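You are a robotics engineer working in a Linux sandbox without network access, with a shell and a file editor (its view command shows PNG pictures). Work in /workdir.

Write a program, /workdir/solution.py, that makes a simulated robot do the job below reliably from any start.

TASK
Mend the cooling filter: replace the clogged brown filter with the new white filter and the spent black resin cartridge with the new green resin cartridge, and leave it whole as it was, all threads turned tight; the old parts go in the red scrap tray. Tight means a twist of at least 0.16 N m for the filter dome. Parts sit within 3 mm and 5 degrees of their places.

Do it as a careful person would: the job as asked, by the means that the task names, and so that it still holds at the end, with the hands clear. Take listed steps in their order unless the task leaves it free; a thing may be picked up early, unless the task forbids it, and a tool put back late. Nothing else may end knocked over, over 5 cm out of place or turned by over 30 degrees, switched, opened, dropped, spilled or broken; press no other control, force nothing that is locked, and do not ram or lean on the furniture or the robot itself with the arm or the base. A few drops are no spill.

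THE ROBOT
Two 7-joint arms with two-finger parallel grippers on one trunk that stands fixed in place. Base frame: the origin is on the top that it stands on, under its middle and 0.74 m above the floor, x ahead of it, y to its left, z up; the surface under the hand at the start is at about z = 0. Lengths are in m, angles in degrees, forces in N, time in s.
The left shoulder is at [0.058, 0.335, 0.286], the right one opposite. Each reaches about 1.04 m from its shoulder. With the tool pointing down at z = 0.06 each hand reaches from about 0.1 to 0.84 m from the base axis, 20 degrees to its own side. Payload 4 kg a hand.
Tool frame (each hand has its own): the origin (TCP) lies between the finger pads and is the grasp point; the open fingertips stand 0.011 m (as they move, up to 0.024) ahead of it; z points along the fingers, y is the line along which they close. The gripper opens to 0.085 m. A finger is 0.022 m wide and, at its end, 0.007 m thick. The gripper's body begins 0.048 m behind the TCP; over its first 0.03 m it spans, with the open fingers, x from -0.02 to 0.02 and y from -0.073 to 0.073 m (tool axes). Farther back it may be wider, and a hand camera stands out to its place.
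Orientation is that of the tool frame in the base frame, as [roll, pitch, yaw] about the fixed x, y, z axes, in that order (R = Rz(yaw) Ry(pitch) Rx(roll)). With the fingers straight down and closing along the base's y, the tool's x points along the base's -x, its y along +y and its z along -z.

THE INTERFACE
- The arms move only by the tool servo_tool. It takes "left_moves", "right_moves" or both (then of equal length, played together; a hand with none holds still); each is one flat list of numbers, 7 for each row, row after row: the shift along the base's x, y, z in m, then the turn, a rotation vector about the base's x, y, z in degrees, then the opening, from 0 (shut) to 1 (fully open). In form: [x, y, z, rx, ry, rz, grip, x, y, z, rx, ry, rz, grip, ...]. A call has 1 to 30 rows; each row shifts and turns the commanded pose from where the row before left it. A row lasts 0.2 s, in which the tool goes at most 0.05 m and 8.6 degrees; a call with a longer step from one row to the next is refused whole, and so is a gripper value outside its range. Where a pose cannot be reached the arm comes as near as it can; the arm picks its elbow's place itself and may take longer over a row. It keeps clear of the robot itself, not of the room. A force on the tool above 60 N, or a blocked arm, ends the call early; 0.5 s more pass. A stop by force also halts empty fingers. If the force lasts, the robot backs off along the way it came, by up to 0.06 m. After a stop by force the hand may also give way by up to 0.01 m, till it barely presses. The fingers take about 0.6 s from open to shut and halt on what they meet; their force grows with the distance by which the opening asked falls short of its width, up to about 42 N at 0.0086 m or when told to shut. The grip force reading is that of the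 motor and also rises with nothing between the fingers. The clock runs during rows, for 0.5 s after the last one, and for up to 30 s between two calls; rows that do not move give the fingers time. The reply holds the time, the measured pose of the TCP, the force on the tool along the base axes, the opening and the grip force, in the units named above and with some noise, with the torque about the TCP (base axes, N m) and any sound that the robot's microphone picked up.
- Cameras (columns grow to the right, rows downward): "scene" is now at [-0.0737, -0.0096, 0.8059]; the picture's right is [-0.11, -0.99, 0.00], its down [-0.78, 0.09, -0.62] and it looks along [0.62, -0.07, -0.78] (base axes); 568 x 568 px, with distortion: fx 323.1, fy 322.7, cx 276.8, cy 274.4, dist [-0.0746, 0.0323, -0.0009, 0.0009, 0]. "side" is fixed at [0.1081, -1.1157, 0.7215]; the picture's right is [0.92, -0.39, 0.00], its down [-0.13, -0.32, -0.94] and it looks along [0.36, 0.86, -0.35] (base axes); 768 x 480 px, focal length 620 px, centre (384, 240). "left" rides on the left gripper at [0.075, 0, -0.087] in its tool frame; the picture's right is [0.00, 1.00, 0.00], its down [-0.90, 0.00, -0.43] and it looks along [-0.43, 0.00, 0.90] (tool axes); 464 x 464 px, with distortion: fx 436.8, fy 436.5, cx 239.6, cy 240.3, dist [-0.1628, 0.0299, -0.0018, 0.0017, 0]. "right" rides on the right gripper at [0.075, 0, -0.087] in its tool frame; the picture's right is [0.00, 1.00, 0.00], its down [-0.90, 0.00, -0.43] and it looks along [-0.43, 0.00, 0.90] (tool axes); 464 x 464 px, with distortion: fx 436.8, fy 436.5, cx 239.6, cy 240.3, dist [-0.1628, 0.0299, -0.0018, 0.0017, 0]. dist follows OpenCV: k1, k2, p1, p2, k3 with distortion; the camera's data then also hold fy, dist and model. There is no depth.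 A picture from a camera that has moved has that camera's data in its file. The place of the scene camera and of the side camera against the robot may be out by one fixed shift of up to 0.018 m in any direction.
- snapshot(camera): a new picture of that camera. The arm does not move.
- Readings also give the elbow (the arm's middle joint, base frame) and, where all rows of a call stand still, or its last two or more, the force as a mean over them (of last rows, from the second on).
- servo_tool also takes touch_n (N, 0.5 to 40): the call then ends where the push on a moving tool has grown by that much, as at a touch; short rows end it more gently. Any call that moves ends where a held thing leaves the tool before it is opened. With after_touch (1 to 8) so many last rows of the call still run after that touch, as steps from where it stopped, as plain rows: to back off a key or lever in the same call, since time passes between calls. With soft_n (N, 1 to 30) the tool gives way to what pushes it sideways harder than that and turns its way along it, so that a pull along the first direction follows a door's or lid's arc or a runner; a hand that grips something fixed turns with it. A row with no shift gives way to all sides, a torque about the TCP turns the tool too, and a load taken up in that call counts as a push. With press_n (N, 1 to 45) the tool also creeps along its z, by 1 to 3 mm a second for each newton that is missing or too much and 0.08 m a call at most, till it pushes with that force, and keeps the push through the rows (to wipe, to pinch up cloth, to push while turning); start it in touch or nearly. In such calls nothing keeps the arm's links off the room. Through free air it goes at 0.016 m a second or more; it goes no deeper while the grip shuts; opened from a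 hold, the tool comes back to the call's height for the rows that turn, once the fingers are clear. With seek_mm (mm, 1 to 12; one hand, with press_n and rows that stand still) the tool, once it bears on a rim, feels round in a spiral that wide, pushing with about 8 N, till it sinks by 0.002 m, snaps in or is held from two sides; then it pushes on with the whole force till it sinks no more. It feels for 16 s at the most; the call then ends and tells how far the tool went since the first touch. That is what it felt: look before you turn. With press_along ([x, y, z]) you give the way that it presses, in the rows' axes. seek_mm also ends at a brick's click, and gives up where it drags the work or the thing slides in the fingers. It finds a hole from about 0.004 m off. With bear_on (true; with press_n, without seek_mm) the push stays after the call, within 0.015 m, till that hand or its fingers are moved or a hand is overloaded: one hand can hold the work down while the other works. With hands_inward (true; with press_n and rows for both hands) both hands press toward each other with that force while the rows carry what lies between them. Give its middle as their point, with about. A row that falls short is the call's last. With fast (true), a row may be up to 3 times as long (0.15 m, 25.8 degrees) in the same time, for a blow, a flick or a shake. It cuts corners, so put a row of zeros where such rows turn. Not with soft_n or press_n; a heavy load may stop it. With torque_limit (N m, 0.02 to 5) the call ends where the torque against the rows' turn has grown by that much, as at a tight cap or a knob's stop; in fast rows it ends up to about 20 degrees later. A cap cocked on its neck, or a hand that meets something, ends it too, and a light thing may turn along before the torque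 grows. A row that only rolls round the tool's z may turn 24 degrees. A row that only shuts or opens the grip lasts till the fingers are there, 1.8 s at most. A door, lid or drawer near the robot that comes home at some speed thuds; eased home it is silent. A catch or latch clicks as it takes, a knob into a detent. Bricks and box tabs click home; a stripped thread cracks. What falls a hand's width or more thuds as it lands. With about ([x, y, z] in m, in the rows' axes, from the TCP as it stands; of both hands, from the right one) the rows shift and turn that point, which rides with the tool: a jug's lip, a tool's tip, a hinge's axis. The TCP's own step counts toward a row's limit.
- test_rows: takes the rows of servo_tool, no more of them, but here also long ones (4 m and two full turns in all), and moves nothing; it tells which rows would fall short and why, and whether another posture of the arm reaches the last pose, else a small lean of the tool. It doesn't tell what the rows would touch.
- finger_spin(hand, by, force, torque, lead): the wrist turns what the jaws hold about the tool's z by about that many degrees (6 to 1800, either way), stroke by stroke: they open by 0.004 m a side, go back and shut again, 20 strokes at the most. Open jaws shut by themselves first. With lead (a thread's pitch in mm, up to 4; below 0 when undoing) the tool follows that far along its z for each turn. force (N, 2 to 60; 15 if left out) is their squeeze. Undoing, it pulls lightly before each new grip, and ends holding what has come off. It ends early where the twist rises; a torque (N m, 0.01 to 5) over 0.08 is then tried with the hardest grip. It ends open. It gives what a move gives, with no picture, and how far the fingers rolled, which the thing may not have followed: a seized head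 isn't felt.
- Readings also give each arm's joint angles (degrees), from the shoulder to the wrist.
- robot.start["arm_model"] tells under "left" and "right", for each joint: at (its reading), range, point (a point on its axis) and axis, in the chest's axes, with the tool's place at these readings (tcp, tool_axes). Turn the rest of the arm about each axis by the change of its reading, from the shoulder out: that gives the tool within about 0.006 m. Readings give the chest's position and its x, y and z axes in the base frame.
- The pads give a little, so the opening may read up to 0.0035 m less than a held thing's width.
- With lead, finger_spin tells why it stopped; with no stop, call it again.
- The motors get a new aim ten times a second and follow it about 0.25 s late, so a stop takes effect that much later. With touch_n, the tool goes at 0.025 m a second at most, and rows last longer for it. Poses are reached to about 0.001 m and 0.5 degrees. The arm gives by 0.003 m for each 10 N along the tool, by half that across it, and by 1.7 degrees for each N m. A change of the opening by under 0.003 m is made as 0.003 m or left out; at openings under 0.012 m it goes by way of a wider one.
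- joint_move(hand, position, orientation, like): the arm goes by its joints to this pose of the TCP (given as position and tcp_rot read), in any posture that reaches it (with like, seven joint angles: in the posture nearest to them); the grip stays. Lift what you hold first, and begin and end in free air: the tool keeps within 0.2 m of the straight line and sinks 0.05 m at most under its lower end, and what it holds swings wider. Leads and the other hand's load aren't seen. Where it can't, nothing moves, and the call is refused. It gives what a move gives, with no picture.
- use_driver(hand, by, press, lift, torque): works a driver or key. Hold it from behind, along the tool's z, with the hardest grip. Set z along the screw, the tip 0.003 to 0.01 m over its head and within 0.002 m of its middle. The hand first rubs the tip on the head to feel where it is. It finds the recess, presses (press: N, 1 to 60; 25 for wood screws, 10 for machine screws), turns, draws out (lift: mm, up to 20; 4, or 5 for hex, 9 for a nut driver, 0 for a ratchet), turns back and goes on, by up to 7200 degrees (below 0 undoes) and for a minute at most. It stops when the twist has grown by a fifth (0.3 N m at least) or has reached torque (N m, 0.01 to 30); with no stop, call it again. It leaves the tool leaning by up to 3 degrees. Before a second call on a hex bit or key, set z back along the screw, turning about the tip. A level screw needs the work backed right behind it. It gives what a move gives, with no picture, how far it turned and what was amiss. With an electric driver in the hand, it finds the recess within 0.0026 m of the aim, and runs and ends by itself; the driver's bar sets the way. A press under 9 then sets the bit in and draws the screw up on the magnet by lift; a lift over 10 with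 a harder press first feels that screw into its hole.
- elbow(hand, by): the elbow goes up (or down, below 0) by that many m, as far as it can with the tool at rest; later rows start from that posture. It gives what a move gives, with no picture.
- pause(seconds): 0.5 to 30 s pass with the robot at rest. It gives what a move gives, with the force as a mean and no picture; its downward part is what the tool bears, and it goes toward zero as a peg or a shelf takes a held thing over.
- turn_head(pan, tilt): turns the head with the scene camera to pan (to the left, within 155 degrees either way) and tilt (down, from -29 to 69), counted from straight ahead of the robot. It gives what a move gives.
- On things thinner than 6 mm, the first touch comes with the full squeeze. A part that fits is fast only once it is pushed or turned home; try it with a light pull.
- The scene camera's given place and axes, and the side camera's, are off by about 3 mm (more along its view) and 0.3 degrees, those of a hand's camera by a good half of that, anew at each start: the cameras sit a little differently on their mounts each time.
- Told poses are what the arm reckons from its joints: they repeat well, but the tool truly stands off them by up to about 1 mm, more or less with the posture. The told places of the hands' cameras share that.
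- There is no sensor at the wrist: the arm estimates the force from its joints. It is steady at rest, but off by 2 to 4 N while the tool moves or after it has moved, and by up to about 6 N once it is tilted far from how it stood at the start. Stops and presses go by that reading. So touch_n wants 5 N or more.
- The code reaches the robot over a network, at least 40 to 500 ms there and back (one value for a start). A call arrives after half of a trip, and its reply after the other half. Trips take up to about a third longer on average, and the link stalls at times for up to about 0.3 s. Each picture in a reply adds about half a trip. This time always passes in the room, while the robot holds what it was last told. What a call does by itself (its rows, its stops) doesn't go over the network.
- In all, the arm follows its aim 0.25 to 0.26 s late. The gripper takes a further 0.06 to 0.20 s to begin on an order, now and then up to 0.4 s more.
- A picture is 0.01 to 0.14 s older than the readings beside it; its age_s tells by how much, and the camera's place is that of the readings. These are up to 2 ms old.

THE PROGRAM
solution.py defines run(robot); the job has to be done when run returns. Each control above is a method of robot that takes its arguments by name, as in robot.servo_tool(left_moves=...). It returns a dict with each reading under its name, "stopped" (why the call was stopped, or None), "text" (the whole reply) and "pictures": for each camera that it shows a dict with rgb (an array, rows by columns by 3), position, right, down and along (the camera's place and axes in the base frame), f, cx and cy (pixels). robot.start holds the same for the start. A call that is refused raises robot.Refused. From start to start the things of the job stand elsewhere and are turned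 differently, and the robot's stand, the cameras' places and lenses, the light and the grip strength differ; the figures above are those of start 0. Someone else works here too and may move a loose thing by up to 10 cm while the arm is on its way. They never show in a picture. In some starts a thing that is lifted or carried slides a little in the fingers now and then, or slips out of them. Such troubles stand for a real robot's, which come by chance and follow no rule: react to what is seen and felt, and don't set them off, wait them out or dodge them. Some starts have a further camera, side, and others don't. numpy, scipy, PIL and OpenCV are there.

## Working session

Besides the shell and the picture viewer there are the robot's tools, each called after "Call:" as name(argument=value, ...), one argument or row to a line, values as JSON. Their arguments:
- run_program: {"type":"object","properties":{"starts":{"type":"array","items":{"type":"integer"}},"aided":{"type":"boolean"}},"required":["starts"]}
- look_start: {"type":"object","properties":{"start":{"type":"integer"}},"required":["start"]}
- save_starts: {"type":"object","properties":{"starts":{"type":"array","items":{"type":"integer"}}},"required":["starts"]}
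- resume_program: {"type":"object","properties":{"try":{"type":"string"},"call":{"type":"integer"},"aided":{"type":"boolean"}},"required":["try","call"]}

Start 0 reads:
time: 0.0
left_position: [0.4292, 0.1644, 0.3538]
left_tcp_rot: [180.0, 0.0, -180.0]
left_ft_force: [0.0, 0.0, 0.0]
left_wrist_torque: [0.0, 0.0, 0.0]
left_opening: 0.0852
left_gripper_force: 0.1
left_joint angles: [-17.2, 22.1, -61.1, 82.0, 19.3, 87.0, 136.9]
left_elbow: [0.2039, 0.3839, 0.678]
right_position: [0.4036, -0.2197, 0.3621]
right_tcp_rot: [179.9, 0.1, -179.9]
right_ft_force: [0.0, 0.0, 0.0]
right_wrist_torque: [0.0, 0.0, 0.0]
right_opening: 0.0852
right_gripper_force: 0.0
right_joint angles: [-37.2, 19.2, -75.1, 87.9, 18.5, 87.1, 142.1]
right_elbow: [0.1601, -0.418, 0.685]
chest position: [-0.0002, -0.0002, 0.2859]
chest axes: [[1.0, 0.0, 0.0], [0.0, 1.0, 0.0], [0.0, 0.0, 1.0]]
head pan, tilt: [-6.3, 51.5]
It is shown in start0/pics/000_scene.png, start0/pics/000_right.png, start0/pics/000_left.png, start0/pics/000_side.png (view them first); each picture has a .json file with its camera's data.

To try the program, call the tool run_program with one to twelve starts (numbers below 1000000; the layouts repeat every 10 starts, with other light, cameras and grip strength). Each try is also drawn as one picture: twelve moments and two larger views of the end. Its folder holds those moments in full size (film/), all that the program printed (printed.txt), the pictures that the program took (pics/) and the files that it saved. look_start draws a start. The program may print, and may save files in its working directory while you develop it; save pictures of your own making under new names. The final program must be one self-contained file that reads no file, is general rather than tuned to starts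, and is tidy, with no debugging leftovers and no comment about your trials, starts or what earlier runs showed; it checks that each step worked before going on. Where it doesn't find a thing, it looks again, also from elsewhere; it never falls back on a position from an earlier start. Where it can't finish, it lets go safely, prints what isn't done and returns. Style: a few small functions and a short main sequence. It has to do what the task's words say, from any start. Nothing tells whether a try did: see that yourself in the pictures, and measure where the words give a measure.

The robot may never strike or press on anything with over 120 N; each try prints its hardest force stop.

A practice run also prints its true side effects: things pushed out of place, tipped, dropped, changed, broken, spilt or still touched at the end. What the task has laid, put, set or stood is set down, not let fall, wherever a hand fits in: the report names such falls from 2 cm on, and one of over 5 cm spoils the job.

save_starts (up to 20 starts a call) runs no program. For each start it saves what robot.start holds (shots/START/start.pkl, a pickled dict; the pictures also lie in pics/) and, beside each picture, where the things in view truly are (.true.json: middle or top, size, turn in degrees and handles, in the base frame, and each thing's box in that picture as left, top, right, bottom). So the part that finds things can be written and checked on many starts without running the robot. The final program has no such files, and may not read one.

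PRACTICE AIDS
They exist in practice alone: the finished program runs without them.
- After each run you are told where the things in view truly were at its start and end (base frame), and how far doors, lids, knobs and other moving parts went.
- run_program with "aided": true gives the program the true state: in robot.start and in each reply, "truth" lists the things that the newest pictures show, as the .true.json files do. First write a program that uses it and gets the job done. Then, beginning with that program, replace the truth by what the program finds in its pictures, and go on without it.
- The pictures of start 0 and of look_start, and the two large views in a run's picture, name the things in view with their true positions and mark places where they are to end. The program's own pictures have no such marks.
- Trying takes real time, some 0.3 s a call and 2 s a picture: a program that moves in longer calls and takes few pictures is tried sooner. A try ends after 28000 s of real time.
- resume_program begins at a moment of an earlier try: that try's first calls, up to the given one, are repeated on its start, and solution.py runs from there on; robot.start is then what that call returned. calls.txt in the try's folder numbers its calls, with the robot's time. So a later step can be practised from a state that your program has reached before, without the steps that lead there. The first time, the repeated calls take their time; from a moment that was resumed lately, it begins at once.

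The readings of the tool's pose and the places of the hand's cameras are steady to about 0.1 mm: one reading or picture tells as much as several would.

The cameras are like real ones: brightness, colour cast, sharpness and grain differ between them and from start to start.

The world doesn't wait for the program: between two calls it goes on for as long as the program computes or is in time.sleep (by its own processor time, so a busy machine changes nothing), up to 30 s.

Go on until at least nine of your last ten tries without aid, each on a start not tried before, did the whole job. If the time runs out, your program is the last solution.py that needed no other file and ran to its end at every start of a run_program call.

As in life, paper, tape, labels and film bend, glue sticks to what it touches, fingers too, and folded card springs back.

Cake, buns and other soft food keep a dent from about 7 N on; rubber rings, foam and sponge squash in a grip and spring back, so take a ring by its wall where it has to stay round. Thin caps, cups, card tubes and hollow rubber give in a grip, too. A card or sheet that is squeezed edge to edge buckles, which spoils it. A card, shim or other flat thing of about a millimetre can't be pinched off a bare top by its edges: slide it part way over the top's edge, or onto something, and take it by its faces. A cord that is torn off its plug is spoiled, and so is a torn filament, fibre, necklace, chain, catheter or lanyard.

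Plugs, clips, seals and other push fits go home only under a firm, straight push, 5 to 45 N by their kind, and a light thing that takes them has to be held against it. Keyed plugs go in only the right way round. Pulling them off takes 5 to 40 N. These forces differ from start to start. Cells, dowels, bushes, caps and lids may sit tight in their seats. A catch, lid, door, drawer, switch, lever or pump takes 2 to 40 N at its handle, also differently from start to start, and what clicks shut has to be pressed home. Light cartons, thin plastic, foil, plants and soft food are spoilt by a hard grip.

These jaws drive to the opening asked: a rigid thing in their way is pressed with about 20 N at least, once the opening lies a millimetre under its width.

```bash
cd /workdir; ls -laR . | head -50; cat start0/pics/*.json; nproc; free -g; python3 -V
```

```text
.:
total 16
drwxr-xr-x  4 agent agent 4096 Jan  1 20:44 .
drwxr-xr-x 22 root  root  4096 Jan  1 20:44 ..
drwxr-xr-x  2 agent agent 4096 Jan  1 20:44 pics
drwxr-xr-x  3 agent agent 4096 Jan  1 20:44 start0

./pics:
total 8
drwxr-xr-x 2 agent agent 4096 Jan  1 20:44 .
drwxr-xr-x 4 agent agent 4096 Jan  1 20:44 ..

./start0:
total 12
drwxr-xr-x 3 agent agent 4096 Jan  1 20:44 .
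drwxr-xr-x 4 agent agent 4096 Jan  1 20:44 ..
drwxr-xr-x 2 agent agent 4096 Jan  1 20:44 pics

./start0/pics:
total 1684
drwxr-xr-x 2 agent agent   4096 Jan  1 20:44 .
drwxr-xr-x 3 agent agent   4096 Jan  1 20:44 ..
-rw-r--r-- 1 agent agent    271 Jan  1  1970 000_left.json
-rw-r--r-- 1 agent agent 242480 Jan  1  1970 000_left.png
-rw-r--r-- 1 agent agent    274 Jan  1  1970 000_right.json
-rw-r--r-- 1 agent agent 290444 Jan  1  1970 000_right.png
-rw-r--r-- 1 agent agent    280 Jan  1  1970 000_scene.json
-rw-r--r-- 1 agent agent 540241 Jan  1  1970 000_scene.png
-rw-r--r-- 1 agent agent    199 Jan  1  1970 000_side.json
-rw-r--r-- 1 agent agent 621890 Jan  1  1970 000_side.png
{"position": [0.3543, 0.1645, 0.441], "right": [0.0004, 1.0, -0.0006], "down": [0.9029, -0.0002, 0.43], "along": [0.43, -0.0007, -0.9029], "f": 436.8, "cx": 239.6, "cy": 240.3, "fy": 436.5, "dist": [-0.1628, 0.0299, -0.0018, 0.0017, 0], "model": "radial", "age_s": 0.075}{"position": [0.3282, -0.2196, 0.4496], "right": [-0.0013, 1.0, 0.0012], "down": [0.9026, 0.0006, 0.4306], "along": [0.4306, 0.0016, -0.9026], "f": 436.8, "cx": 239.6, "cy": 240.3, "fy": 436.5, "dist": [-0.1628, 0.0299, -0.0018, 0.0017, 0], "model": "radial", "age_s": 0.09}{"position": [-0.0737, -0.0096, 0.8059], "right": [-0.1102, -0.9939, 0.0], "down": [-0.7774, 0.0862, -0.6231], "along": [0.6193, -0.0687, -0.7822], "f": 323.1, "cx": 276.8, "cy": 274.4, "fy": 322.7, "dist": [-0.0746, 0.0323, -0.0009, 0.0009, 0], "model": "radial", "age_s": 0.091}{"position": [0.1081, -1.1157, 0.7215], "right": [0.9228, -0.3853, 0.0], "down": [-0.1343, -0.3217, -0.9373], "along": [0.3611, 0.8649, -0.3486], "f": 620.0, "cx": 384.0, "cy": 240.0, "age_s": 0.074}2
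               total        used        free      shared  buff/cache   available
Mem:               3           0           3           0           0           3
Swap:              0           0           0
Python 3.13.15
```

View /workdir/start0/pics/000_scene.png

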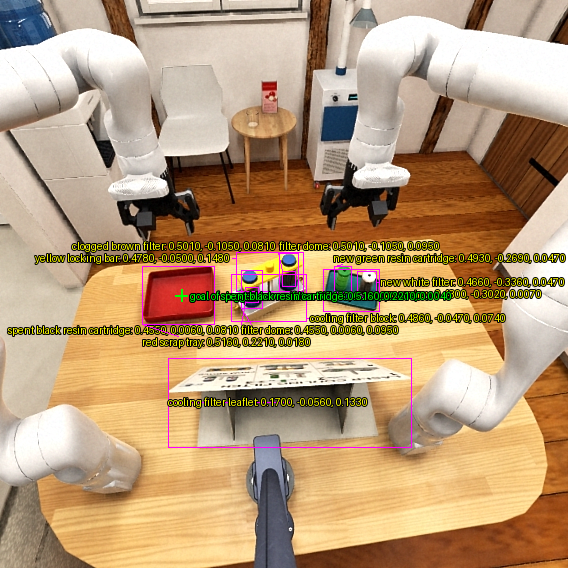

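View /workdir/start0/pics/000_right.png

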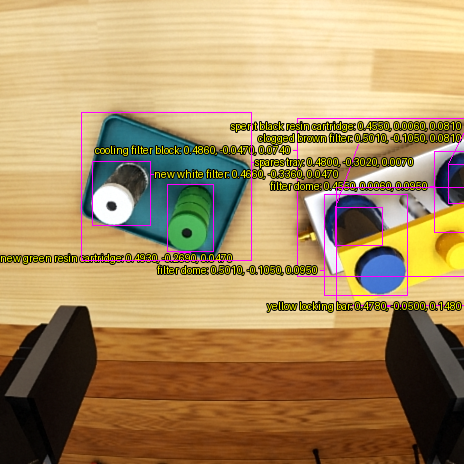

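View /workdir/start0/pics/000_left.png

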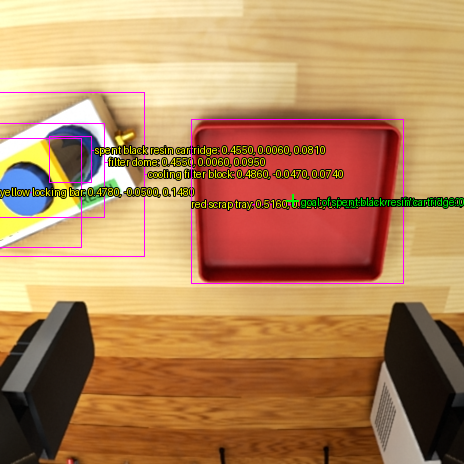

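View /workdir/start0/pics/000_side.png

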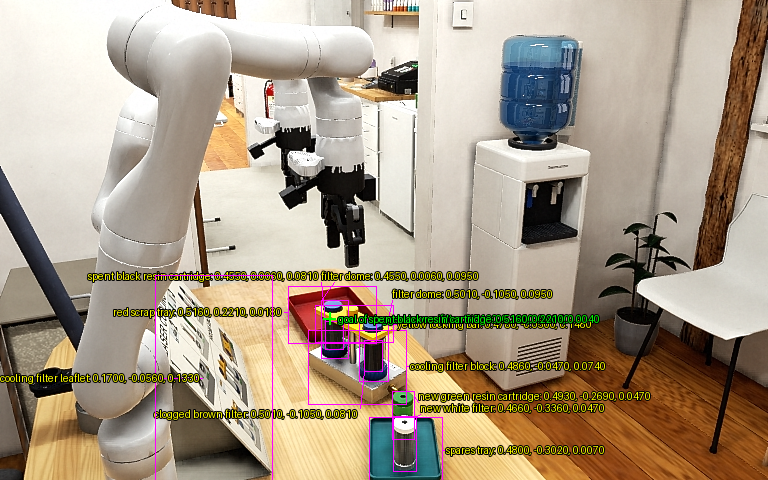

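Call:
save_starts(
  starts=[0,1,2,3,4,5,6,7,8,9,10,11,12,13,14,15,16,17,18,19],
)

```text
shots/0: start.pkl, pics/000_scene.true.json, pics/000_right.true.json, pics/000_left.true.json, pics/000_side.true.json
shots/1: start.pkl, pics/000_scene.true.json, pics/000_right.true.json, pics/000_left.true.json, pics/000_side.true.json
shots/2: start.pkl, pics/000_scene.true.json, pics/000_right.true.json, pics/000_left.true.json, pics/000_side.true.json
shots/3: start.pkl, pics/000_scene.true.json, pics/000_right.true.json, pics/000_left.true.json, pics/000_side.true.json
shots/4: start.pkl, pics/000_scene.true.json, pics/000_right.true.json, pics/000_left.true.json, pics/000_side.true.json
shots/5: start.pkl, pics/000_scene.true.json, pics/000_right.true.json, pics/000_left.true.json, pics/000_side.true.json
shots/6: start.pkl, pics/000_scene.true.json, pics/000_right.true.json, pics/000_left.true.json, pics/000_side.true.json
shots/7: start.pkl, pics/000_scene.true.json, pics/000_right.true.json, pics/000_left.true.json, pics/000_side.true.json
shots/8: start.pkl, pics/000_scene.true.json, pics/000_right.true.json, pics/000_left.true.json, pics/000_side.true.json
shots/9: start.pkl, pics/000_scene.true.json, pics/000_right.true.json, pics/000_left.true.json, pics/000_side.true.json
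shots/10: start.pkl, pics/000_scene.true.json, pics/000_right.true.json, pics/000_left.true.json, pics/000_side.true.json
shots/11: start.pkl, pics/000_scene.true.json, pics/000_right.true.json, pics/000_left.true.json, pics/000_side.true.json
shots/12: start.pkl, pics/000_scene.true.json, pics/000_right.true.json, pics/000_left.true.json, pics/000_side.true.json
shots/13: start.pkl, pics/000_scene.true.json, pics/000_right.true.json, pics/000_left.true.json, pics/000_side.true.json
shots/14: start.pkl, pics/000_scene.true.json, pics/000_right.true.json, pics/000_left.true.json, pics/000_side.true.json
shots/15: start.pkl, pics/000_scene.true.json, pics/000_right.true.json, pics/000_left.true.json, pics/000_side.true.json
shots/16: start.pkl, pics/000_scene.true.json, pics/000_right.true.json, pics/000_left.true.json, pics/000_side.true.json
shots/17: start.pkl, pics/000_scene.true.json, pics/000_right.true.json, pics/000_left.true.json, pics/000_side.true.json
shots/18: start.pkl, pics/000_scene.true.json, pics/000_right.true.json, pics/000_left.true.json, pics/000_side.true.json
shots/19: start.pkl, pics/000_scene.true.json, pics/000_right.true.json, pics/000_left.true.json, pics/000_side.true.json
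```

```bash
cd /workdir; ls shots/0/pics; cat shots/0/pics/000_scene.true.json; echo; python3 -c "
import pickle
s=pickle.load(open('shots/0/start.pkl','rb'))
for k,v in s.items():
    if k=='pictures':
        for c,p in v.items(): print(c,{a:(b if a!='rgb' else b.shape) for a,b in p.items()})
    else: print(k,repr(v))
"
```

```text
000_left.json
000_left.png
000_left.true.json
000_right.json
000_right.png
000_right.true.json
000_scene.json
000_scene.png
000_scene.true.json
000_side.json
000_side.png
000_side.true.json
{"time_s": 0.0, "things": [{"name": "cooling filter block", "centre": [0.486, -0.047, 0.074], "size": [0.236, 0.1, 0.147], "yaw": 112.0, "tilt": 0, "foot_top_z": [0.0, 0.147], "box": [231, 274, 306, 321]}, {"name": "new white filter", "centre": [0.466, -0.336, 0.047], "size": [0.037, 0.037, 0.085], "yaw": 68.0, "tilt": 0, "foot_top_z": [0.004, 0.089], "box": [357, 271, 376, 297]}, {"name": "new green resin cartridge", "centre": [0.493, -0.269, 0.047], "size": [0.037, 0.037, 0.085], "yaw": 68.0, "tilt": 0, "foot_top_z": [0.004, 0.089], "box": [334, 266, 351, 292]}, {"name": "filter dome", "centre": [0.501, -0.105, 0.095], "size": [0.058, 0.058, 0.113], "yaw": 112.0, "tilt": 0, "foot_top_z": [0.038, 0.151], "box": [279, 253, 298, 291]}, {"name": "filter dome", "centre": [0.455, 0.006, 0.095], "size": [0.058, 0.058, 0.113], "yaw": 112.0, "tilt": 0, "foot_top_z": [0.038, 0.151], "box": [241, 270, 262, 308]}, {"name": "yellow locking bar", "centre": [0.478, -0.05, 0.148], "size": [0.176, 0.054, 0.034], "yaw": 112.0, "tilt": 0, "foot_top_z": [0.131, 0.165], "box": [236, 252, 303, 291]}, {"name": "clogged brown filter", "centre": [0.501, -0.105, 0.081], "size": [0.037, 0.037, 0.085], "yaw": 112.0, "tilt": 0, "foot_top_z": [0.038, 0.123], "box": [282, 271, 295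, 286]}, {"name": "spent black resin cartridge", "centre": [0.455, 0.006, 0.081], "size": [0.037, 0.037, 0.085], "yaw": 112.0, "tilt": 0, "foot_top_z": [0.038, 0.123], "box": [245, 287, 258, 302]}, {"name": "red scrap tray", "top": [0.516, 0.221, 0.004], "size": [0.188, 0.158], "yaw": 91.0}, {"name": "red scrap tray", "centre": [0.516, 0.221, 0.018], "size": [0.2, 0.17, 0.035], "yaw": 91.0, "tilt": 0, "foot_top_z": [0.0, 0.035], "box": [142, 266, 214, 324]}, {"name": "spares tray", "centre": [0.48, -0.302, 0.007], "size": [0.16, 0.12, 0.014], "yaw": 68.0, "tilt": 0, "foot_top_z": [0.0, 0.014], "box": [323, 269, 379, 311]}, {"name": "cooling filter leaflet", "centre": [0.17, -0.056, 0.133], "size": [0.42, 0.193, 0.265], "yaw": 87.0, "tilt": 0, "foot_top_z": [0.0, 0.265], "box": [168, 358, 411, 447]}]}
stopped None
text 'time: 0.0\nleft_position: [0.4292, 0.1644, 0.3538]\nleft_tcp_rot: [180.0, 0.0, -180.0]\nleft_ft_force: [0.0, 0.0, 0.0]\nleft_wrist_torque: [0.0, 0.0, 0.0]\nleft_opening: 0.0852\nleft_gripper_force: 0.1\nleft_joint angles: [-17.2, 22.1, -61.1, 82.0, 19.3, 87.0, 136.9]\nleft_elbow: [0.2039, 0.3839, 0.678]\nright_position: [0.4036, -0.2197, 0.3621]\nright_tcp_rot: [179.9, 0.1, -179.9]\nright_ft_force: [0.0, 0.0, 0.0]\nright_wrist_torque: [0.0, 0.0, 0.0]\nright_opening: 0.0852\nright_gripper_force: 0.0\nright_joint angles: [-37.2, 19.2, -75.1, 87.9, 18.5, 87.1, 142.1]\nright_elbow: [0.1601, -0.418, 0.685]\nchest position: [-0.0002, -0.0002, 0.2859]\nchest axes: [[1.0, 0.0, 0.0], [0.0, 1.0, 0.0], [0.0, 0.0, 1.0]]\nhead pan, tilt: [-6.3, 51.5]'
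time 0.0
left_position [0.4292, 0.1644, 0.3538]
left_tcp_rot [180.0, 0.0, -180.0]
left_ft_force [0.0, 0.0, 0.0]
left_wrist_torque [0.0, 0.0, 0.0]
left_opening 0.0852
left_gripper_force 0.1
left_joint angles [-17.2, 22.1, -61.1, 82.0, 19.3, 87.0, 136.9]
left_elbow [0.2039, 0.3839, 0.678]
right_position [0.4036, -0.2197, 0.3621]
right_tcp_rot [179.9, 0.1, -179.9]
right_ft_force [0.0, 0.0, 0.0]
right_wrist_torque [0.0, 0.0, 0.0]
right_opening 0.0852
right_gripper_force 0.0
right_joint angles [-37.2, 19.2, -75.1, 87.9, 18.5, 87.1, 142.1]
right_elbow [0.1601, -0.418, 0.685]
chest position [-0.0002, -0.0002, 0.2859]
chest axes [[1.0, 0.0, 0.0], [0.0, 1.0, 0.0], [0.0, 0.0, 1.0]]
head pan, tilt [-6.3, 51.5]
scene {'position': array([-0.0737, -0.0096,  0.8059]), 'right': array([-0.1102, -0.9939,  0.    ]), 'down': array([-0.7774,  0.0862, -0.6231]), 'along': array([ 0.6193, -0.0687, -0.7822]), 'f': 323.1, 'cx': 276.8, 'cy': 274.4, 'fy': 322.7, 'dist': array([-0.0746,  0.0323, -0.0009,  0.0009,  0.    ]), 'model': 'radial', 'age_s': 0.091, 'rgb': (568, 568, 3)}
right {'position': array([ 0.3282, -0.2196,  0.4496]), 'right': array([-0.0013,  1.    ,  0.0012]), 'down': array([9.026e-01, 6.000e-04, 4.306e-01]), 'along': array([ 0.4306,  0.0016, -0.9026]), 'f': 436.8, 'cx': 239.6, 'cy': 240.3, 'fy': 436.5, 'dist': array([-0.1628,  0.0299, -0.0018,  0.0017,  0.    ]), 'model': 'radial', 'age_s': 0.09, 'rgb': (464, 464, 3)}
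left {'position': array([0.3543, 0.1645, 0.441 ]), 'right': array([ 4.e-04,  1.e+00, -6.e-04]), 'down': array([ 9.029e-01, -2.000e-04,  4.300e-01]), 'along': array([ 4.300e-01, -7.000e-04, -9.029e-01]), 'f': 436.8, 'cx': 239.6, 'cy': 240.3, 'fy': 436.5, 'dist': array([-0.1628,  0.0299, -0.0018,  0.0017,  0.    ]), 'model': 'radial', 'age_s': 0.075, 'rgb': (464, 464, 3)}
side {'position': array([ 0.1081, -1.1157,  0.7215]), 'right': array([ 0.9228, -0.3853,  0.    ]), 'down': array([-0.1343, -0.3217, -0.9373]), 'along': array([ 0.3611,  0.8649, -0.3486]), 'f': 620.0, 'cx': 384.0, 'cy': 240.0, 'age_s': 0.074, 'rgb': (480, 768, 3)}
arm_model {'left': {'at': [-17.18, 22.15, -61.1, 82.04, 19.3, 86.98, 136.94], 'range': [[-175.0, 175.0], [-126.0, 126.0], [-175.0, 175.0], [2.0, 145.0], [-175.0, 175.0], [-117.0, 117.0], [-175.0, 175.0]], 'point': [[0.06, 0.33, -0.1283], [0.0584, 0.3351, 0.0], [0.1323, 0.3646, 0.1949], [0.204, 0.3836, 0.3919], [0.352, 0.237, 0.3831], [0.4292, 0.1646, 0.3775], [0.4291, 0.1644, 0.2101]], 'axis': [[0.0, 0.0, -1.0], [-0.2953, 0.9554, 0.0], [0.3602, 0.1113, 0.9262], [0.632, 0.7012, -0.33], [0.7294, -0.6821, -0.0522], [0.683, 0.7304, 0.0], [0.0003, -0.0003, -1.0]], 'slides': [False, False, False, False, False, False, False], 'tcp': [0.4292, 0.1644, 0.068], 'tool_axes': [[-1.0, 0.0003, -0.0003], [0.0003, 1.0, -0.0003], [0.0003, -0.0003, -1.0]]}, 'right': {'at': [-37.24, 19.23, -75.08, 87.87, 18.54, 87.05, 142.13], 'range': [[-175.0, 175.0], [-126.0, 126.0], [-175.0, 175.0], [2.0, 145.0], [-175.0, 175.0], [-117.0, 117.0], [-175.0, 175.0]], 'point': [[0.06, -0.33, -0.1283], [0.0567, -0.3343, 0.0], [0.108, -0.3813, 0.1987], [0.1596, -0.4184, 0.3994], [0.3201, -0.2855, 0.391], [0.4034, -0.2203, 0.3858], [0.4034, -0.2199, 0.2183]], 'axis': [[0.0, 0.0, 1.0],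 [0.6052, 0.7961, 0.0], [-0.2622, 0.1993, -0.9442], [-0.5706, 0.7571, 0.3182], [-0.7875, -0.6143, 0.0496], [-0.6151, 0.7885, 0.0007], [-0.001, -0.0016, 1.0]], 'slides': [False, False, False, False, False, False, False], 'tcp': [0.4036, -0.2197, 0.0763], 'tool_axes': [[-1.0, -0.0015, -0.001], [-0.0015, 1.0, 0.0016], [0.001, 0.0016, -1.0]]}}
```

```bash
cd /workdir; python3 -c "
import json,glob
for s in range(20):
    print('---',s)
    for t in json.load(open(f'shots/{s}/pics/000_scene.true.json')) if isinstance(json.load(open(f'shots/{s}/pics/000_scene.true.json')),list) else json.load(open(f'shots/{s}/pics/000_scene.true.json'))['things']:
        print({k:v for k,v in t.items() if k!='box'})
" | head -150; pip list 2>/dev/null
```

```text
--- 0
{'name': 'cooling filter block', 'centre': [0.486, -0.047, 0.074], 'size': [0.236, 0.1, 0.147], 'yaw': 112.0, 'tilt': 0, 'foot_top_z': [0.0, 0.147]}
{'name': 'new white filter', 'centre': [0.466, -0.336, 0.047], 'size': [0.037, 0.037, 0.085], 'yaw': 68.0, 'tilt': 0, 'foot_top_z': [0.004, 0.089]}
{'name': 'new green resin cartridge', 'centre': [0.493, -0.269, 0.047], 'size': [0.037, 0.037, 0.085], 'yaw': 68.0, 'tilt': 0, 'foot_top_z': [0.004, 0.089]}
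{'name': 'filter dome', 'centre': [0.501, -0.105, 0.095], 'size': [0.058, 0.058, 0.113], 'yaw': 112.0, 'tilt': 0, 'foot_top_z': [0.038, 0.151]}
{'name': 'filter dome', 'centre': [0.455, 0.006, 0.095], 'size': [0.058, 0.058, 0.113], 'yaw': 112.0, 'tilt': 0, 'foot_top_z': [0.038, 0.151]}
{'name': 'yellow locking bar', 'centre': [0.478, -0.05, 0.148], 'size': [0.176, 0.054, 0.034], 'yaw': 112.0, 'tilt': 0, 'foot_top_z': [0.131, 0.165]}
{'name': 'clogged brown filter', 'centre': [0.501, -0.105, 0.081], 'size': [0.037, 0.037, 0.085], 'yaw': 112.0, 'tilt': 0, 'foot_top_z': [0.038, 0.123]}
{'name': 'spent black resin cartridge', 'centre': [0.455, 0.006, 0.081], 'size': [0.037, 0.037, 0.085], 'yaw': 112.0, 'tilt': 0, 'foot_top_z': [0.038, 0.123]}
{'name': 'red scrap tray', 'top': [0.516, 0.221, 0.004], 'size': [0.188, 0.158], 'yaw': 91.0}
{'name': 'red scrap tray', 'centre': [0.516, 0.221, 0.018], 'size': [0.2, 0.17, 0.035], 'yaw': 91.0, 'tilt': 0, 'foot_top_z': [0.0, 0.035]}
{'name': 'spares tray', 'centre': [0.48, -0.302, 0.007], 'size': [0.16, 0.12, 0.014], 'yaw': 68.0, 'tilt': 0, 'foot_top_z': [0.0, 0.014]}
{'name': 'cooling filter leaflet', 'centre': [0.17, -0.056, 0.133], 'size': [0.42, 0.193, 0.265], 'yaw': 87.0, 'tilt': 0, 'foot_top_z': [0.0, 0.265]}
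--- 1
{'name': 'cooling filter block', 'centre': [0.508, 0.051, 0.074], 'size': [0.236, 0.1, 0.147], 'yaw': 65.0, 'tilt': 0, 'foot_top_z': [0.0, 0.147]}
{'name': 'new white filter', 'centre': [0.491, -0.268, 0.047], 'size': [0.037, 0.037, 0.085], 'yaw': 110.0, 'tilt': 0, 'foot_top_z': [0.004, 0.089]}
{'name': 'new green resin cartridge', 'centre': [0.467, -0.2, 0.047], 'size': [0.037, 0.037, 0.085], 'yaw': 110.0, 'tilt': 0, 'foot_top_z': [0.004, 0.089]}
{'name': 'filter dome', 'centre': [0.475, 0.0, 0.095], 'size': [0.058, 0.058, 0.113], 'yaw': 65.0, 'tilt': 0, 'foot_top_z': [0.038, 0.151]}
{'name': 'filter dome', 'centre': [0.527, 0.108, 0.095], 'size': [0.058, 0.058, 0.113], 'yaw': 65.0, 'tilt': 0, 'foot_top_z': [0.038, 0.151]}
{'name': 'yellow locking bar', 'centre': [0.501, 0.054, 0.148], 'size': [0.176, 0.054, 0.034], 'yaw': 65.0, 'tilt': 0, 'foot_top_z': [0.131, 0.165]}
{'name': 'clogged brown filter', 'centre': [0.475, 0.0, 0.081], 'size': [0.037, 0.037, 0.085], 'yaw': 65.0, 'tilt': 0, 'foot_top_z': [0.038, 0.123]}
{'name': 'spent black resin cartridge', 'centre': [0.527, 0.108, 0.081], 'size': [0.037, 0.037, 0.085], 'yaw': 65.0, 'tilt': 0, 'foot_top_z': [0.038, 0.123]}
{'name': 'red scrap tray', 'top': [0.488, 0.308, 0.004], 'size': [0.188, 0.158], 'yaw': 80.0}
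{'name': 'red scrap tray', 'centre': [0.488, 0.308, 0.018], 'size': [0.2, 0.17, 0.035], 'yaw': 80.0, 'tilt': 0, 'foot_top_z': [0.0, 0.035]}
{'name': 'spares tray', 'centre': [0.479, -0.234, 0.007], 'size': [0.16, 0.12, 0.014], 'yaw': 110.0, 'tilt': 0, 'foot_top_z': [0.0, 0.014]}
{'name': 'cooling filter leaflet', 'centre': [0.178, -0.02, 0.133], 'size': [0.42, 0.193, 0.265], 'yaw': 90.0, 'tilt': 0, 'foot_top_z': [0.0, 0.265]}
--- 2
{'name': 'cooling filter block', 'centre': [0.481, -0.067, 0.074], 'size': [0.236, 0.1, 0.147], 'yaw': 56.0, 'tilt': 0, 'foot_top_z': [0.0, 0.147]}
{'name': 'new white filter', 'centre': [0.438, -0.368, 0.047], 'size': [0.037, 0.037, 0.085], 'yaw': 96.0, 'tilt': 0, 'foot_top_z': [0.004, 0.089]}
{'name': 'new green resin cartridge', 'centre': [0.43, -0.296, 0.047], 'size': [0.037, 0.037, 0.085], 'yaw': 96.0, 'tilt': 0, 'foot_top_z': [0.004, 0.089]}
{'name': 'filter dome', 'centre': [0.441, -0.112, 0.095], 'size': [0.058, 0.058, 0.113], 'yaw': 56.0, 'tilt': 0, 'foot_top_z': [0.038, 0.151]}
{'name': 'filter dome', 'centre': [0.507, -0.012, 0.095], 'size': [0.058, 0.058, 0.113], 'yaw': 56.0, 'tilt': 0, 'foot_top_z': [0.038, 0.151]}
{'name': 'yellow locking bar', 'centre': [0.474, -0.062, 0.148], 'size': [0.176, 0.054, 0.034], 'yaw': 56.0, 'tilt': 0, 'foot_top_z': [0.131, 0.165]}
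{'name': 'clogged brown filter', 'centre': [0.441, -0.112, 0.081], 'size': [0.037, 0.037, 0.085], 'yaw': 56.0, 'tilt': 0, 'foot_top_z': [0.038, 0.123]}
{'name': 'spent black resin cartridge', 'centre': [0.507, -0.012, 0.081], 'size': [0.037, 0.037, 0.085], 'yaw': 56.0, 'tilt': 0, 'foot_top_z': [0.038, 0.123]}
{'name': 'red scrap tray', 'top': [0.503, 0.22, 0.004], 'size': [0.188, 0.158], 'yaw': 112.0}
{'name': 'spares tray', 'centre': [0.434, -0.332, 0.007], 'size': [0.16, 0.12, 0.014], 'yaw': 96.0, 'tilt': 0, 'foot_top_z': [0.0, 0.014]}
{'name': 'red scrap tray', 'centre': [0.503, 0.22, 0.018], 'size': [0.2, 0.17, 0.035], 'yaw': 112.0, 'tilt': 0, 'foot_top_z': [0.0, 0.035]}
{'name': 'cooling filter leaflet', 'centre': [0.176, -0.028, 0.133], 'size': [0.42, 0.193, 0.265], 'yaw': 93.0, 'tilt': 0, 'foot_top_z': [0.0, 0.265]}
--- 3
{'name': 'cooling filter block', 'centre': [0.472, 0.068, 0.074], 'size': [0.236, 0.1, 0.147], 'yaw': 97.0, 'tilt': 0, 'foot_top_z': [0.0, 0.147]}
{'name': 'new white filter', 'centre': [0.527, -0.225, 0.047], 'size': [0.037, 0.037, 0.085], 'yaw': 103.0, 'tilt': 0, 'foot_top_z': [0.004, 0.089]}
{'name': 'new green resin cartridge', 'centre': [0.511, -0.155, 0.047], 'size': [0.037, 0.037, 0.085], 'yaw': 103.0, 'tilt': 0, 'foot_top_z': [0.004, 0.089]}
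{'name': 'filter dome', 'centre': [0.472, 0.007, 0.095], 'size': [0.058, 0.058, 0.113], 'yaw': 97.0, 'tilt': 0, 'foot_top_z': [0.038, 0.151]}
{'name': 'filter dome', 'centre': [0.457, 0.126, 0.095], 'size': [0.058, 0.058, 0.113], 'yaw': 97.0, 'tilt': 0, 'foot_top_z': [0.038, 0.151]}
{'name': 'yellow locking bar', 'centre': [0.465, 0.067, 0.148], 'size': [0.176, 0.054, 0.034], 'yaw': 97.0, 'tilt': 0, 'foot_top_z': [0.131, 0.165]}
{'name': 'clogged brown filter', 'centre': [0.472, 0.007, 0.081], 'size': [0.037, 0.037, 0.085], 'yaw': 97.0, 'tilt': 0, 'foot_top_z': [0.038, 0.123]}
{'name': 'spent black resin cartridge', 'centre': [0.457, 0.126, 0.081], 'size': [0.037, 0.037, 0.085], 'yaw': 97.0, 'tilt': 0, 'foot_top_z': [0.038, 0.123]}
{'name': 'red scrap tray', 'top': [0.446, 0.311, 0.004], 'size': [0.188, 0.158], 'yaw': 87.0}
{'name': 'red scrap tray', 'centre': [0.446, 0.311, 0.018], 'size': [0.2, 0.17, 0.035], 'yaw': 87.0, 'tilt': 0, 'foot_top_z': [0.0, 0.035]}
{'name': 'spares tray', 'centre': [0.519, -0.19, 0.007], 'size': [0.16, 0.12, 0.014], 'yaw': 103.0, 'tilt': 0, 'foot_top_z': [0.0, 0.014]}
{'name': 'cooling filter leaflet', 'centre': [0.171, 0.054, 0.133], 'size': [0.42, 0.193, 0.265], 'yaw': 89.0, 'tilt': 0, 'foot_top_z': [0.0, 0.265]}
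--- 4
{'name': 'cooling filter block', 'centre': [0.455, 0.029, 0.074], 'size': [0.236, 0.1, 0.147], 'yaw': 92.0, 'tilt': 0, 'foot_top_z': [0.0, 0.147]}
{'name': 'new white filter', 'centre': [0.502, -0.248, 0.047], 'size': [0.037, 0.037, 0.085], 'yaw': 85.0, 'tilt': 0, 'foot_top_z': [0.004, 0.089]}
{'name': 'new green resin cartridge', 'centre': [0.508, -0.176, 0.047], 'size': [0.037, 0.037, 0.085], 'yaw': 85.0, 'tilt': 0, 'foot_top_z': [0.004, 0.089]}
{'name': 'filter dome', 'centre': [0.45, -0.031, 0.095], 'size': [0.058, 0.058, 0.113], 'yaw': 92.0, 'tilt': 0, 'foot_top_z': [0.038, 0.151]}
{'name': 'filter dome', 'centre': [0.445, 0.089, 0.095], 'size': [0.058, 0.058, 0.113], 'yaw': 92.0, 'tilt': 0, 'foot_top_z': [0.038, 0.151]}
{'name': 'yellow locking bar', 'centre': [0.447, 0.029, 0.148], 'size': [0.176, 0.054, 0.034], 'yaw': 92.0, 'tilt': 0, 'foot_top_z': [0.131, 0.165]}
{'name': 'clogged brown filter', 'centre': [0.45, -0.031, 0.081], 'size': [0.037, 0.037, 0.085], 'yaw': 92.0, 'tilt': 0, 'foot_top_z': [0.038, 0.123]}
{'name': 'spent black resin cartridge', 'centre': [0.445, 0.089, 0.081], 'size': [0.037, 0.037, 0.085], 'yaw': 92.0, 'tilt': 0, 'foot_top_z': [0.038, 0.123]}
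{'name': 'red scrap tray', 'top': [0.436, 0.318, 0.004], 'size': [0.188, 0.158], 'yaw': 98.0}
{'name': 'red scrap tray', 'centre': [0.436, 0.318, 0.018], 'size': [0.2, 0.17, 0.035], 'yaw': 98.0, 'tilt': 0, 'foot_top_z': [0.0, 0.035]}
{'name': 'cooling filter leaflet', 'centre': [0.176, -0.043, 0.133], 'size': [0.42, 0.193, 0.265], 'yaw': 91.0, 'tilt': 0, 'foot_top_z': [0.0, 0.265]}
{'name': 'spares tray', 'centre': [0.505, -0.212, 0.007], 'size': [0.16, 0.12, 0.014], 'yaw': 85.0, 'tilt': 0, 'foot_top_z': [0.0, 0.014]}
--- 5
{'name': 'cooling filter block', 'centre': [0.485, 0.007, 0.074], 'size': [0.236, 0.1, 0.147], 'yaw': 71.0, 'tilt': 0, 'foot_top_z': [0.0, 0.147]}
{'name': 'new white filter', 'centre': [0.481, -0.279, 0.047], 'size': [0.037, 0.037, 0.085], 'yaw': 78.0, 'tilt': 0, 'foot_top_z': [0.004, 0.089]}
{'name': 'new green resin cartridge', 'centre': [0.496, -0.209, 0.047], 'size': [0.037, 0.037, 0.085], 'yaw': 78.0, 'tilt': 0, 'foot_top_z': [0.004, 0.089]}
{'name': 'filter dome', 'centre': [0.458, -0.047, 0.095], 'size': [0.058, 0.058, 0.113], 'yaw': 71.0, 'tilt': 0, 'foot_top_z': [0.038, 0.151]}
{'name': 'filter dome', 'centre': [0.497, 0.067, 0.095], 'size': [0.058, 0.058, 0.113], 'yaw': 71.0, 'tilt': 0, 'foot_top_z': [0.038, 0.151]}
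{'name': 'yellow locking bar', 'centre': [0.478, 0.01, 0.148], 'size': [0.176, 0.054, 0.034], 'yaw': 71.0, 'tilt': 0, 'foot_top_z': [0.131, 0.165]}
{'name': 'clogged brown filter', 'centre': [0.458, -0.047, 0.081], 'size': [0.037, 0.037, 0.085], 'yaw': 71.0, 'tilt': 0, 'foot_top_z': [0.038, 0.123]}
{'name': 'spent black resin cartridge', 'centre': [0.497, 0.067, 0.081], 'size': [0.037, 0.037, 0.085], 'yaw': 71.0, 'tilt': 0, 'foot_top_z': [0.038, 0.123]}
{'name': 'red scrap tray', 'top': [0.503, 0.33, 0.004], 'size': [0.188, 0.158], 'yaw': 63.0}
{'name': 'spares tray', 'centre': [0.488, -0.244, 0.007], 'size': [0.16, 0.12, 0.014], 'yaw': 78.0, 'tilt': 0, 'foot_top_z': [0.0, 0.014]}
{'name': 'cooling filter leaflet', 'centre': [0.171, 0.017, 0.133], 'size': [0.42, 0.193, 0.265], 'yaw': 86.0, 'tilt': 0, 'foot_top_z': [0.0, 0.265]}
{'name': 'red scrap tray', 'centre': [0.503, 0.33, 0.018], 'size': [0.2, 0.17, 0.035], 'yaw': 63.0, 'tilt': 0, 'foot_top_z': [0.0, 0.035]}
--- 6
{'name': 'cooling filter block', 'centre': [0.491, -0.026, 0.074], 'size': [0.236, 0.1, 0.147], 'yaw': 96.0, 'tilt': 0, 'foot_top_z': [0.0, 0.147]}
{'name': 'new white filter', 'centre': [0.53, -0.328, 0.047], 'size': [0.037, 0.037, 0.085], 'yaw': 109.0, 'tilt': 0, 'foot_top_z': [0.004, 0.089]}
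{'name': 'new green resin cartridge', 'centre': [0.507, -0.26, 0.047], 'size': [0.037, 0.037, 0.085], 'yaw': 109.0, 'tilt': 0, 'foot_top_z': [0.004, 0.089]}
{'name': 'filter dome', 'centre': [0.49, -0.087, 0.095], 'size': [0.058, 0.058, 0.113], 'yaw': 96.0, 'tilt': 0, 'foot_top_z': [0.038, 0.151]}
{'name': 'filter dome', 'centre': [0.477, 0.033, 0.095], 'size': [0.058, 0.058, 0.113], 'yaw': 96.0, 'tilt': 0, 'foot_top_z': [0.038, 0.151]}
{'name': 'yellow locking bar', 'centre': [0.484, -0.027, 0.148], 'size': [0.176, 0.054, 0.034], 'yaw': 96.0, 'tilt': 0, 'foot_top_z': [0.131, 0.165]}
{'name': 'clogged brown filter', 'centre': [0.49, -0.087, 0.081], 'size': [0.037, 0.037, 0.085], 'yaw': 96.0, 'tilt': 0, 'foot_top_z': [0.038, 0.123]}
{'name': 'spent black resin cartridge', 'centre': [0.477, 0.033, 0.081], 'size': [0.037, 0.037, 0.085], 'yaw': 96.0, 'tilt': 0, 'foot_top_z': [0.038, 0.123]}
{'name': 'red scrap tray', 'top': [0.542, 0.227, 0.004], 'size': [0.188, 0.158], 'yaw': 102.0}
{'name': 'spares tray', 'centre': [0.518, -0.294, 0.007], 'size': [0.16, 0.12, 0.014], 'yaw': 109.0, 'tilt': 0, 'foot_top_z': [0.0, 0.014]}
{'name': 'red scrap tray', 'centre': [0.542, 0.227, 0.018], 'size': [0.2, 0.17, 0.035], 'yaw': 102.0, 'tilt': 0, 'foot_top_z': [0.0, 0.035]}
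{'name': 'cooling filter leaflet', 'centre': [0.177, -0.003, 0.133], 'size': [0.42, 0.193, 0.265], 'yaw': 88.0, 'tilt': 0, 'foot_top_z': [0.0, 0.265]}
--- 7
{'name': 'cooling filter block', 'centre': [0.474, 0.065, 0.074], 'size': [0.236, 0.1, 0.147], 'yaw': 108.0, 'tilt': 0, 'foot_top_z': [0.0, 0.147]}
{'name': 'new white filter', 'centre': [0.496, -0.241, 0.047], 'size': [0.037, 0.037, 0.085], 'yaw': 102.0, 'tilt': 0, 'foot_top_z': [0.004, 0.089]}
{'name': 'new green resin cartridge', 'centre': [0.481, -0.171, 0.047], 'size': [0.037, 0.037, 0.085], 'yaw': 102.0, 'tilt': 0, 'foot_top_z': [0.004, 0.089]}
{'name': 'filter dome', 'centre': [0.485, 0.006, 0.095], 'size': [0.058, 0.058, 0.113], 'yaw': 108.0, 'tilt': 0, 'foot_top_z': [0.038, 0.151]}
{'name': 'filter dome', 'centre': [0.448, 0.12, 0.095], 'size': [0.058, 0.058, 0.113], 'yaw': 108.0, 'tilt': 0, 'foot_top_z': [0.038, 0.151]}
{'name': 'yellow locking bar', 'centre': [0.466, 0.063, 0.148], 'size': [0.176, 0.054, 0.034], 'yaw': 108.0, 'tilt': 0, 'foot_top_z': [0.131, 0.165]}
{'name': 'clogged brown filter', 'centre': [0.485, 0.006, 0.081], 'size': [0.037, 0.037, 0.085], 'yaw': 108.0, 'tilt': 0, 'foot_top_z': [0.038, 0.123]}
{'name': 'spent black resin cartridge', 'centre': [0.448, 0.12, 0.081], 'size': [0.037, 0.037, 0.085], 'yaw': 108.0, 'tilt': 0, 'foot_top_z': [0.038, 0.123]}
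{'name': 'red scrap tray', 'top': [0.498, 0.327, 0.004], 'size': [0.188, 0.158], 'yaw': 104.0}
{'name': 'red scrap tray', 'centre': [0.498, 0.327, 0.018], 'size': [0.2, 0.17, 0.035], 'yaw': 104.0, 'tilt': 0, 'foot_top_z': [0.0, 0.035]}
{'name': 'cooling filter leaflet', 'centre': [0.176, 0.022, 0.133], 'size': [0.42, 0.193, 0.265], 'yaw': 95.0, 'tilt': 0, 'foot_top_z': [0.0, 0.265]}
{'name': 'spares tray', 'centre': [0.488, -0.206, 0.007], 'size': [0.16, 0.12, 0.014], 'yaw': 102.0, 'tilt': 0, 'foot_top_z': [0.0, 0.014]}
--- 8
{'name': 'cooling filter block', 'centre': [0.453, -0.095, 0.074], 'size': [0.236, 0.1, 0.147], 'yaw': 99.0, 'tilt': 0, 'foot_top_z': [0.0, 0.147]}
{'name': 'new white filter', 'centre': [0.539, -0.374, 0.047], 'size': [0.037, 0.037, 0.085], 'yaw': 95.0, 'tilt': 0, 'foot_top_z': [0.004, 0.089]}
{'name': 'new green resin cartridge', 'centre': [0.532, -0.303, 0.047], 'size': [0.037, 0.037, 0.085], 'yaw': 95.0, 'tilt': 0, 'foot_top_z': [0.004, 0.089]}
{'name': 'filter dome', 'centre': [0.455, -0.155, 0.095], 'size': [0.058, 0.058, 0.113], 'yaw': 99.0, 'tilt': 0, 'foot_top_z': [0.038, 0.151]}
{'name': 'filter dome', 'centre': [0.436, -0.037, 0.095], 'size': [0.058, 0.058, 0.113], 'yaw': 99.0, 'tilt': 0, 'foot_top_z': [0.038, 0.151]}
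{'name': 'yellow locking bar', 'centre': [0.445, -0.096, 0.148], 'size': [0.176, 0.054, 0.034], 'yaw': 99.0, 'tilt': 0, 'foot_top_z': [0.131, 0.165]}
{'name': 'clogged brown filter', 'centre': [0.455, -0.155, 0.081], 'size': [0.037, 0.037, 0.085], 'yaw': 99.0, 'tilt': 0, 'foot_top_z': [0.038, 0.123]}
{'name': 'spent black resin cartridge', 'centre': [0.436, -0.037, 0.081], 'size': [0.037, 0.037, 0.085], 'yaw': 99.0, 'tilt': 0, 'foot_top_z': [0.038, 0.123]}
{'name': 'red scrap tray', 'top': [0.536, 0.214, 0.004], 'size': [0.188, 0.158], 'yaw': 91.0}
{'name': 'spares tray', 'centre': [0.536, -0.338, 0.007], 'size': [0.16, 0.12, 0.014], 'yaw': 95.0, 'tilt': 0, 'foot_top_z': [0.0, 0.014]}
{'name': 'red scrap tray', 'centre': [0.536, 0.214, 0.018], 'size': [0.2, 0.17, 0.035], 'yaw': 91.0, 'tilt': 0, 'foot_top_z': [0.0, 0.035]}
{'name': 'cooling filter leaflet', 'centre': [0.174, -0.021, 0.133], 'size': [0.42, 0.193, 0.265], 'yaw': 92.0, 'tilt': 0, 'foot_top_z': [0.0, 0.265]}
--- 9
{'name': 'cooling filter block', 'centre': [0.493, -0.09, 0.074], 'size': [0.236, 0.1, 0.147], 'yaw': 56.0, 'tilt': 0, 'foot_top_z': [0.0, 0.147]}
{'name': 'new white filter', 'centre': [0.488, -0.365, 0.047], 'size': [0.037, 0.037, 0.085], 'yaw': 80.0, 'tilt': 0, 'foot_top_z': [0.004, 0.089]}
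{'name': 'new green resin cartridge', 'centre': [0.501, -0.294, 0.047], 'size': [0.037, 0.037, 0.085], 'yaw': 80.0, 'tilt': 0, 'foot_top_z': [0.004, 0.089]}
{'name': 'filter dome', 'centre': [0.453, -0.135, 0.095], 'size': [0.058, 0.058, 0.113], 'yaw': 56.0, 'tilt': 0, 'foot_top_z': [0.038, 0.151]}
{'name': 'filter dome', 'centre': [0.519, -0.035, 0.095], 'size': [0.058, 0.058, 0.113], 'yaw': 56.0, 'tilt': 0, 'foot_top_z': [0.038, 0.151]}
{'name': 'yellow locking bar', 'centre': [0.486, -0.085, 0.148], 'size': [0.176, 0.054, 0.034], 'yaw': 56.0, 'tilt': 0, 'foot_top_z': [0.131, 0.165]}
{'name': 'clogged brown filter', 'centre': [0.453, -0.135, 0.081], 'size': [0.037, 0.037, 0.085], 'yaw': 56.0, 'tilt': 0, 'foot_top_z': [0.038, 0.123]}
{'name': 'spent black resin cartridge', 'centre': [0.519, -0.035, 0.081], 'size': [0.037, 0.037, 0.085], 'yaw': 56.0, 'tilt': 0, 'foot_top_z': [0.038, 0.123]}
{'name': 'red scrap tray', 'top': [0.441, 0.199, 0.004], 'size': [0.188, 0.158], 'yaw': 64.0}
{'name': 'red scrap tray', 'centre': [0.441, 0.199, 0.018], 'size': [0.2, 0.17, 0.035], 'yaw': 64.0, 'tilt': 0, 'foot_top_z': [0.0, 0.035]}
{'name': 'spares tray', 'centre': [0.494, -0.329, 0.007], 'size': [0.16, 0.12, 0.014], 'yaw': 80.0, 'tilt': 0, 'foot_top_z': [0.0, 0.014]}
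{'name': 'cooling filter leaflet', 'centre': [0.178, -0.043, 0.133], 'size': [0.42, 0.193, 0.265], 'yaw': 94.0, 'tilt': 0, 'foot_top_z': [0.0, 0.265]}
--- 10
{'name': 'cooling filter block', 'centre': [0.486, -0.047, 0.074], 'size': [0.236, 0.1, 0.147], 'yaw': 112.0, 'tilt': 0, 'foot_top_z': [0.0, 0.147]}
{'name': 'new white filter', 'centre': [0.466, -0.336, 0.047], 'size': [0.037, 0.037, 0.085], 'yaw': 68.0, 'tilt': 0, 'foot_top_z': [0.004, 0.089]}
{'name': 'new green resin cartridge', 'centre': [0.493, -0.269, 0.047], 'size': [0.037, 0.037, 0.085], 'yaw': 68.0, 'tilt': 0, 'foot_top_z': [0.004, 0.089]}
{'name': 'filter dome', 'centre': [0.501, -0.105, 0.095], 'size': [0.058, 0.058, 0.113], 'yaw': 112.0, 'tilt': 0, 'foot_top_z': [0.038, 0.151]}
{'name': 'filter dome', 'centre': [0.455, 0.006, 0.095], 'size': [0.058, 0.058, 0.113], 'yaw': 112.0, 'tilt': 0, 'foot_top_z': [0.038, 0.151]}
{'name': 'yellow locking bar', 'centre': [0.478, -0.05, 0.148], 'size': [0.176, 0.054, 0.034], 'yaw': 112.0, 'tilt': 0, 'foot_top_z': [0.131, 0.165]}
{'name': 'clogged brown filter', 'centre': [0.501, -0.105, 0.081], 'size': [0.037, 0.037, 0.085], 'yaw': 112.0, 'tilt': 0, 'foot_top_z': [0.038, 0.123]}
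{'name': 'spent black resin cartridge', 'centre': [0.455, 0.006, 0.081], 'size': [0.037, 0.037, 0.085], 'yaw': 112.0, 'tilt': 0, 'foot_top_z': [0.038, 0.123]}
{'name': 'red scrap tray', 'top': [0.516, 0.221, 0.004], 'size': [0.188, 0.158], 'yaw': 91.0}
{'name': 'red scrap tray', 'centre': [0.516, 0.221, 0.018], 'size': [0.2, 0.17, 0.035], 'yaw': 91.0, 'tilt': 0, 'foot_top_z': [0.0, 0.035]}
{'name': 'spares tray', 'centre': [0.48, -0.302, 0.007], 'size': [0.16, 0.12, 0.014], 'yaw': 68.0, 'tilt': 0, 'foot_top_z': [0.0, 0.014]}
{'name': 'cooling filter leaflet', 'centre': [0.17, -0.056, 0.133], 'size': [0.42, 0.193, 0.265], 'yaw': 87.0, 'tilt': 0, 'foot_top_z': [0.0, 0.265]}
--- 11
{'name': 'cooling filter block', 'centre': [0.508, 0.051, 0.074], 'size': [0.236, 0.1, 0.147], 'yaw': 65.0, 'tilt': 0, 'foot_top_z': [0.0, 0.147]}
{'name': 'new white filter', 'centre': [0.491, -0.268, 0.047], 'size': [0.037, 0.037, 0.085], 'yaw': 110.0, 'tilt': 0, 'foot_top_z': [0.004, 0.089]}
{'name': 'new green resin cartridge', 'centre': [0.467, -0.2, 0.047], 'size': [0.037, 0.037, 0.085], 'yaw': 110.0, 'tilt': 0, 'foot_top_z': [0.004, 0.089]}
{'name': 'filter dome', 'centre': [0.475, 0.0, 0.095], 'size': [0.058, 0.058, 0.113], 'yaw': 65.0, 'tilt': 0, 'foot_top_z': [0.038, 0.151]}
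{'name': 'filter dome', 'centre': [0.527, 0.108, 0.095], 'size': [0.058, 0.058, 0.113], 'yaw': 65.0, 'tilt': 0, 'foot_top_z': [0.038, 0.151]}
{'name': 'yellow locking bar', 'centre': [0.501, 0.054, 0.148], 'size': [0.176, 0.054, 0.034], 'yaw': 65.0, 'tilt': 0, 'foot_top_z': [0.131, 0.165]}Traceback (most recent call last):
  File "<string>", line 6, in <module>
    print({k:v for k,v in t.items() if k!='box'})
    ~~~~~^^^^^^^^^^^^^^^^^^^^^^^^^^^^^^^^^^^^^^^^
BrokenPipeError: [Errno 32] Broken pipe
```

```bash
cd /workdir; mkdir -p tmp; python3 -c "
from PIL import Image
ims=[Image.open(f'shots/{s}/pics/000_scene.png') for s in range(6)]
W=Image.new('RGB',(568*3,568*2))
for i,m in enumerate(ims): W.paste(m,(568*(i%3),568*(i//3)))
W.save('tmp/a.png')
ims=[Image.open(f'shots/{s}/pics/000_side.png') for s in range(6)]
W=Image.new('RGB',(768*2,480*3))
for i,m in enumerate(ims): W.paste(m,(768*(i%2),480*(i//2)))
W.save('tmp/b.png')
"; python3 -c "import cv2,scipy,numpy;print(cv2.__version__,scipy.__version__,numpy.__version__)"
```

```text
4.12.0 1.16.1 2.3.5
```

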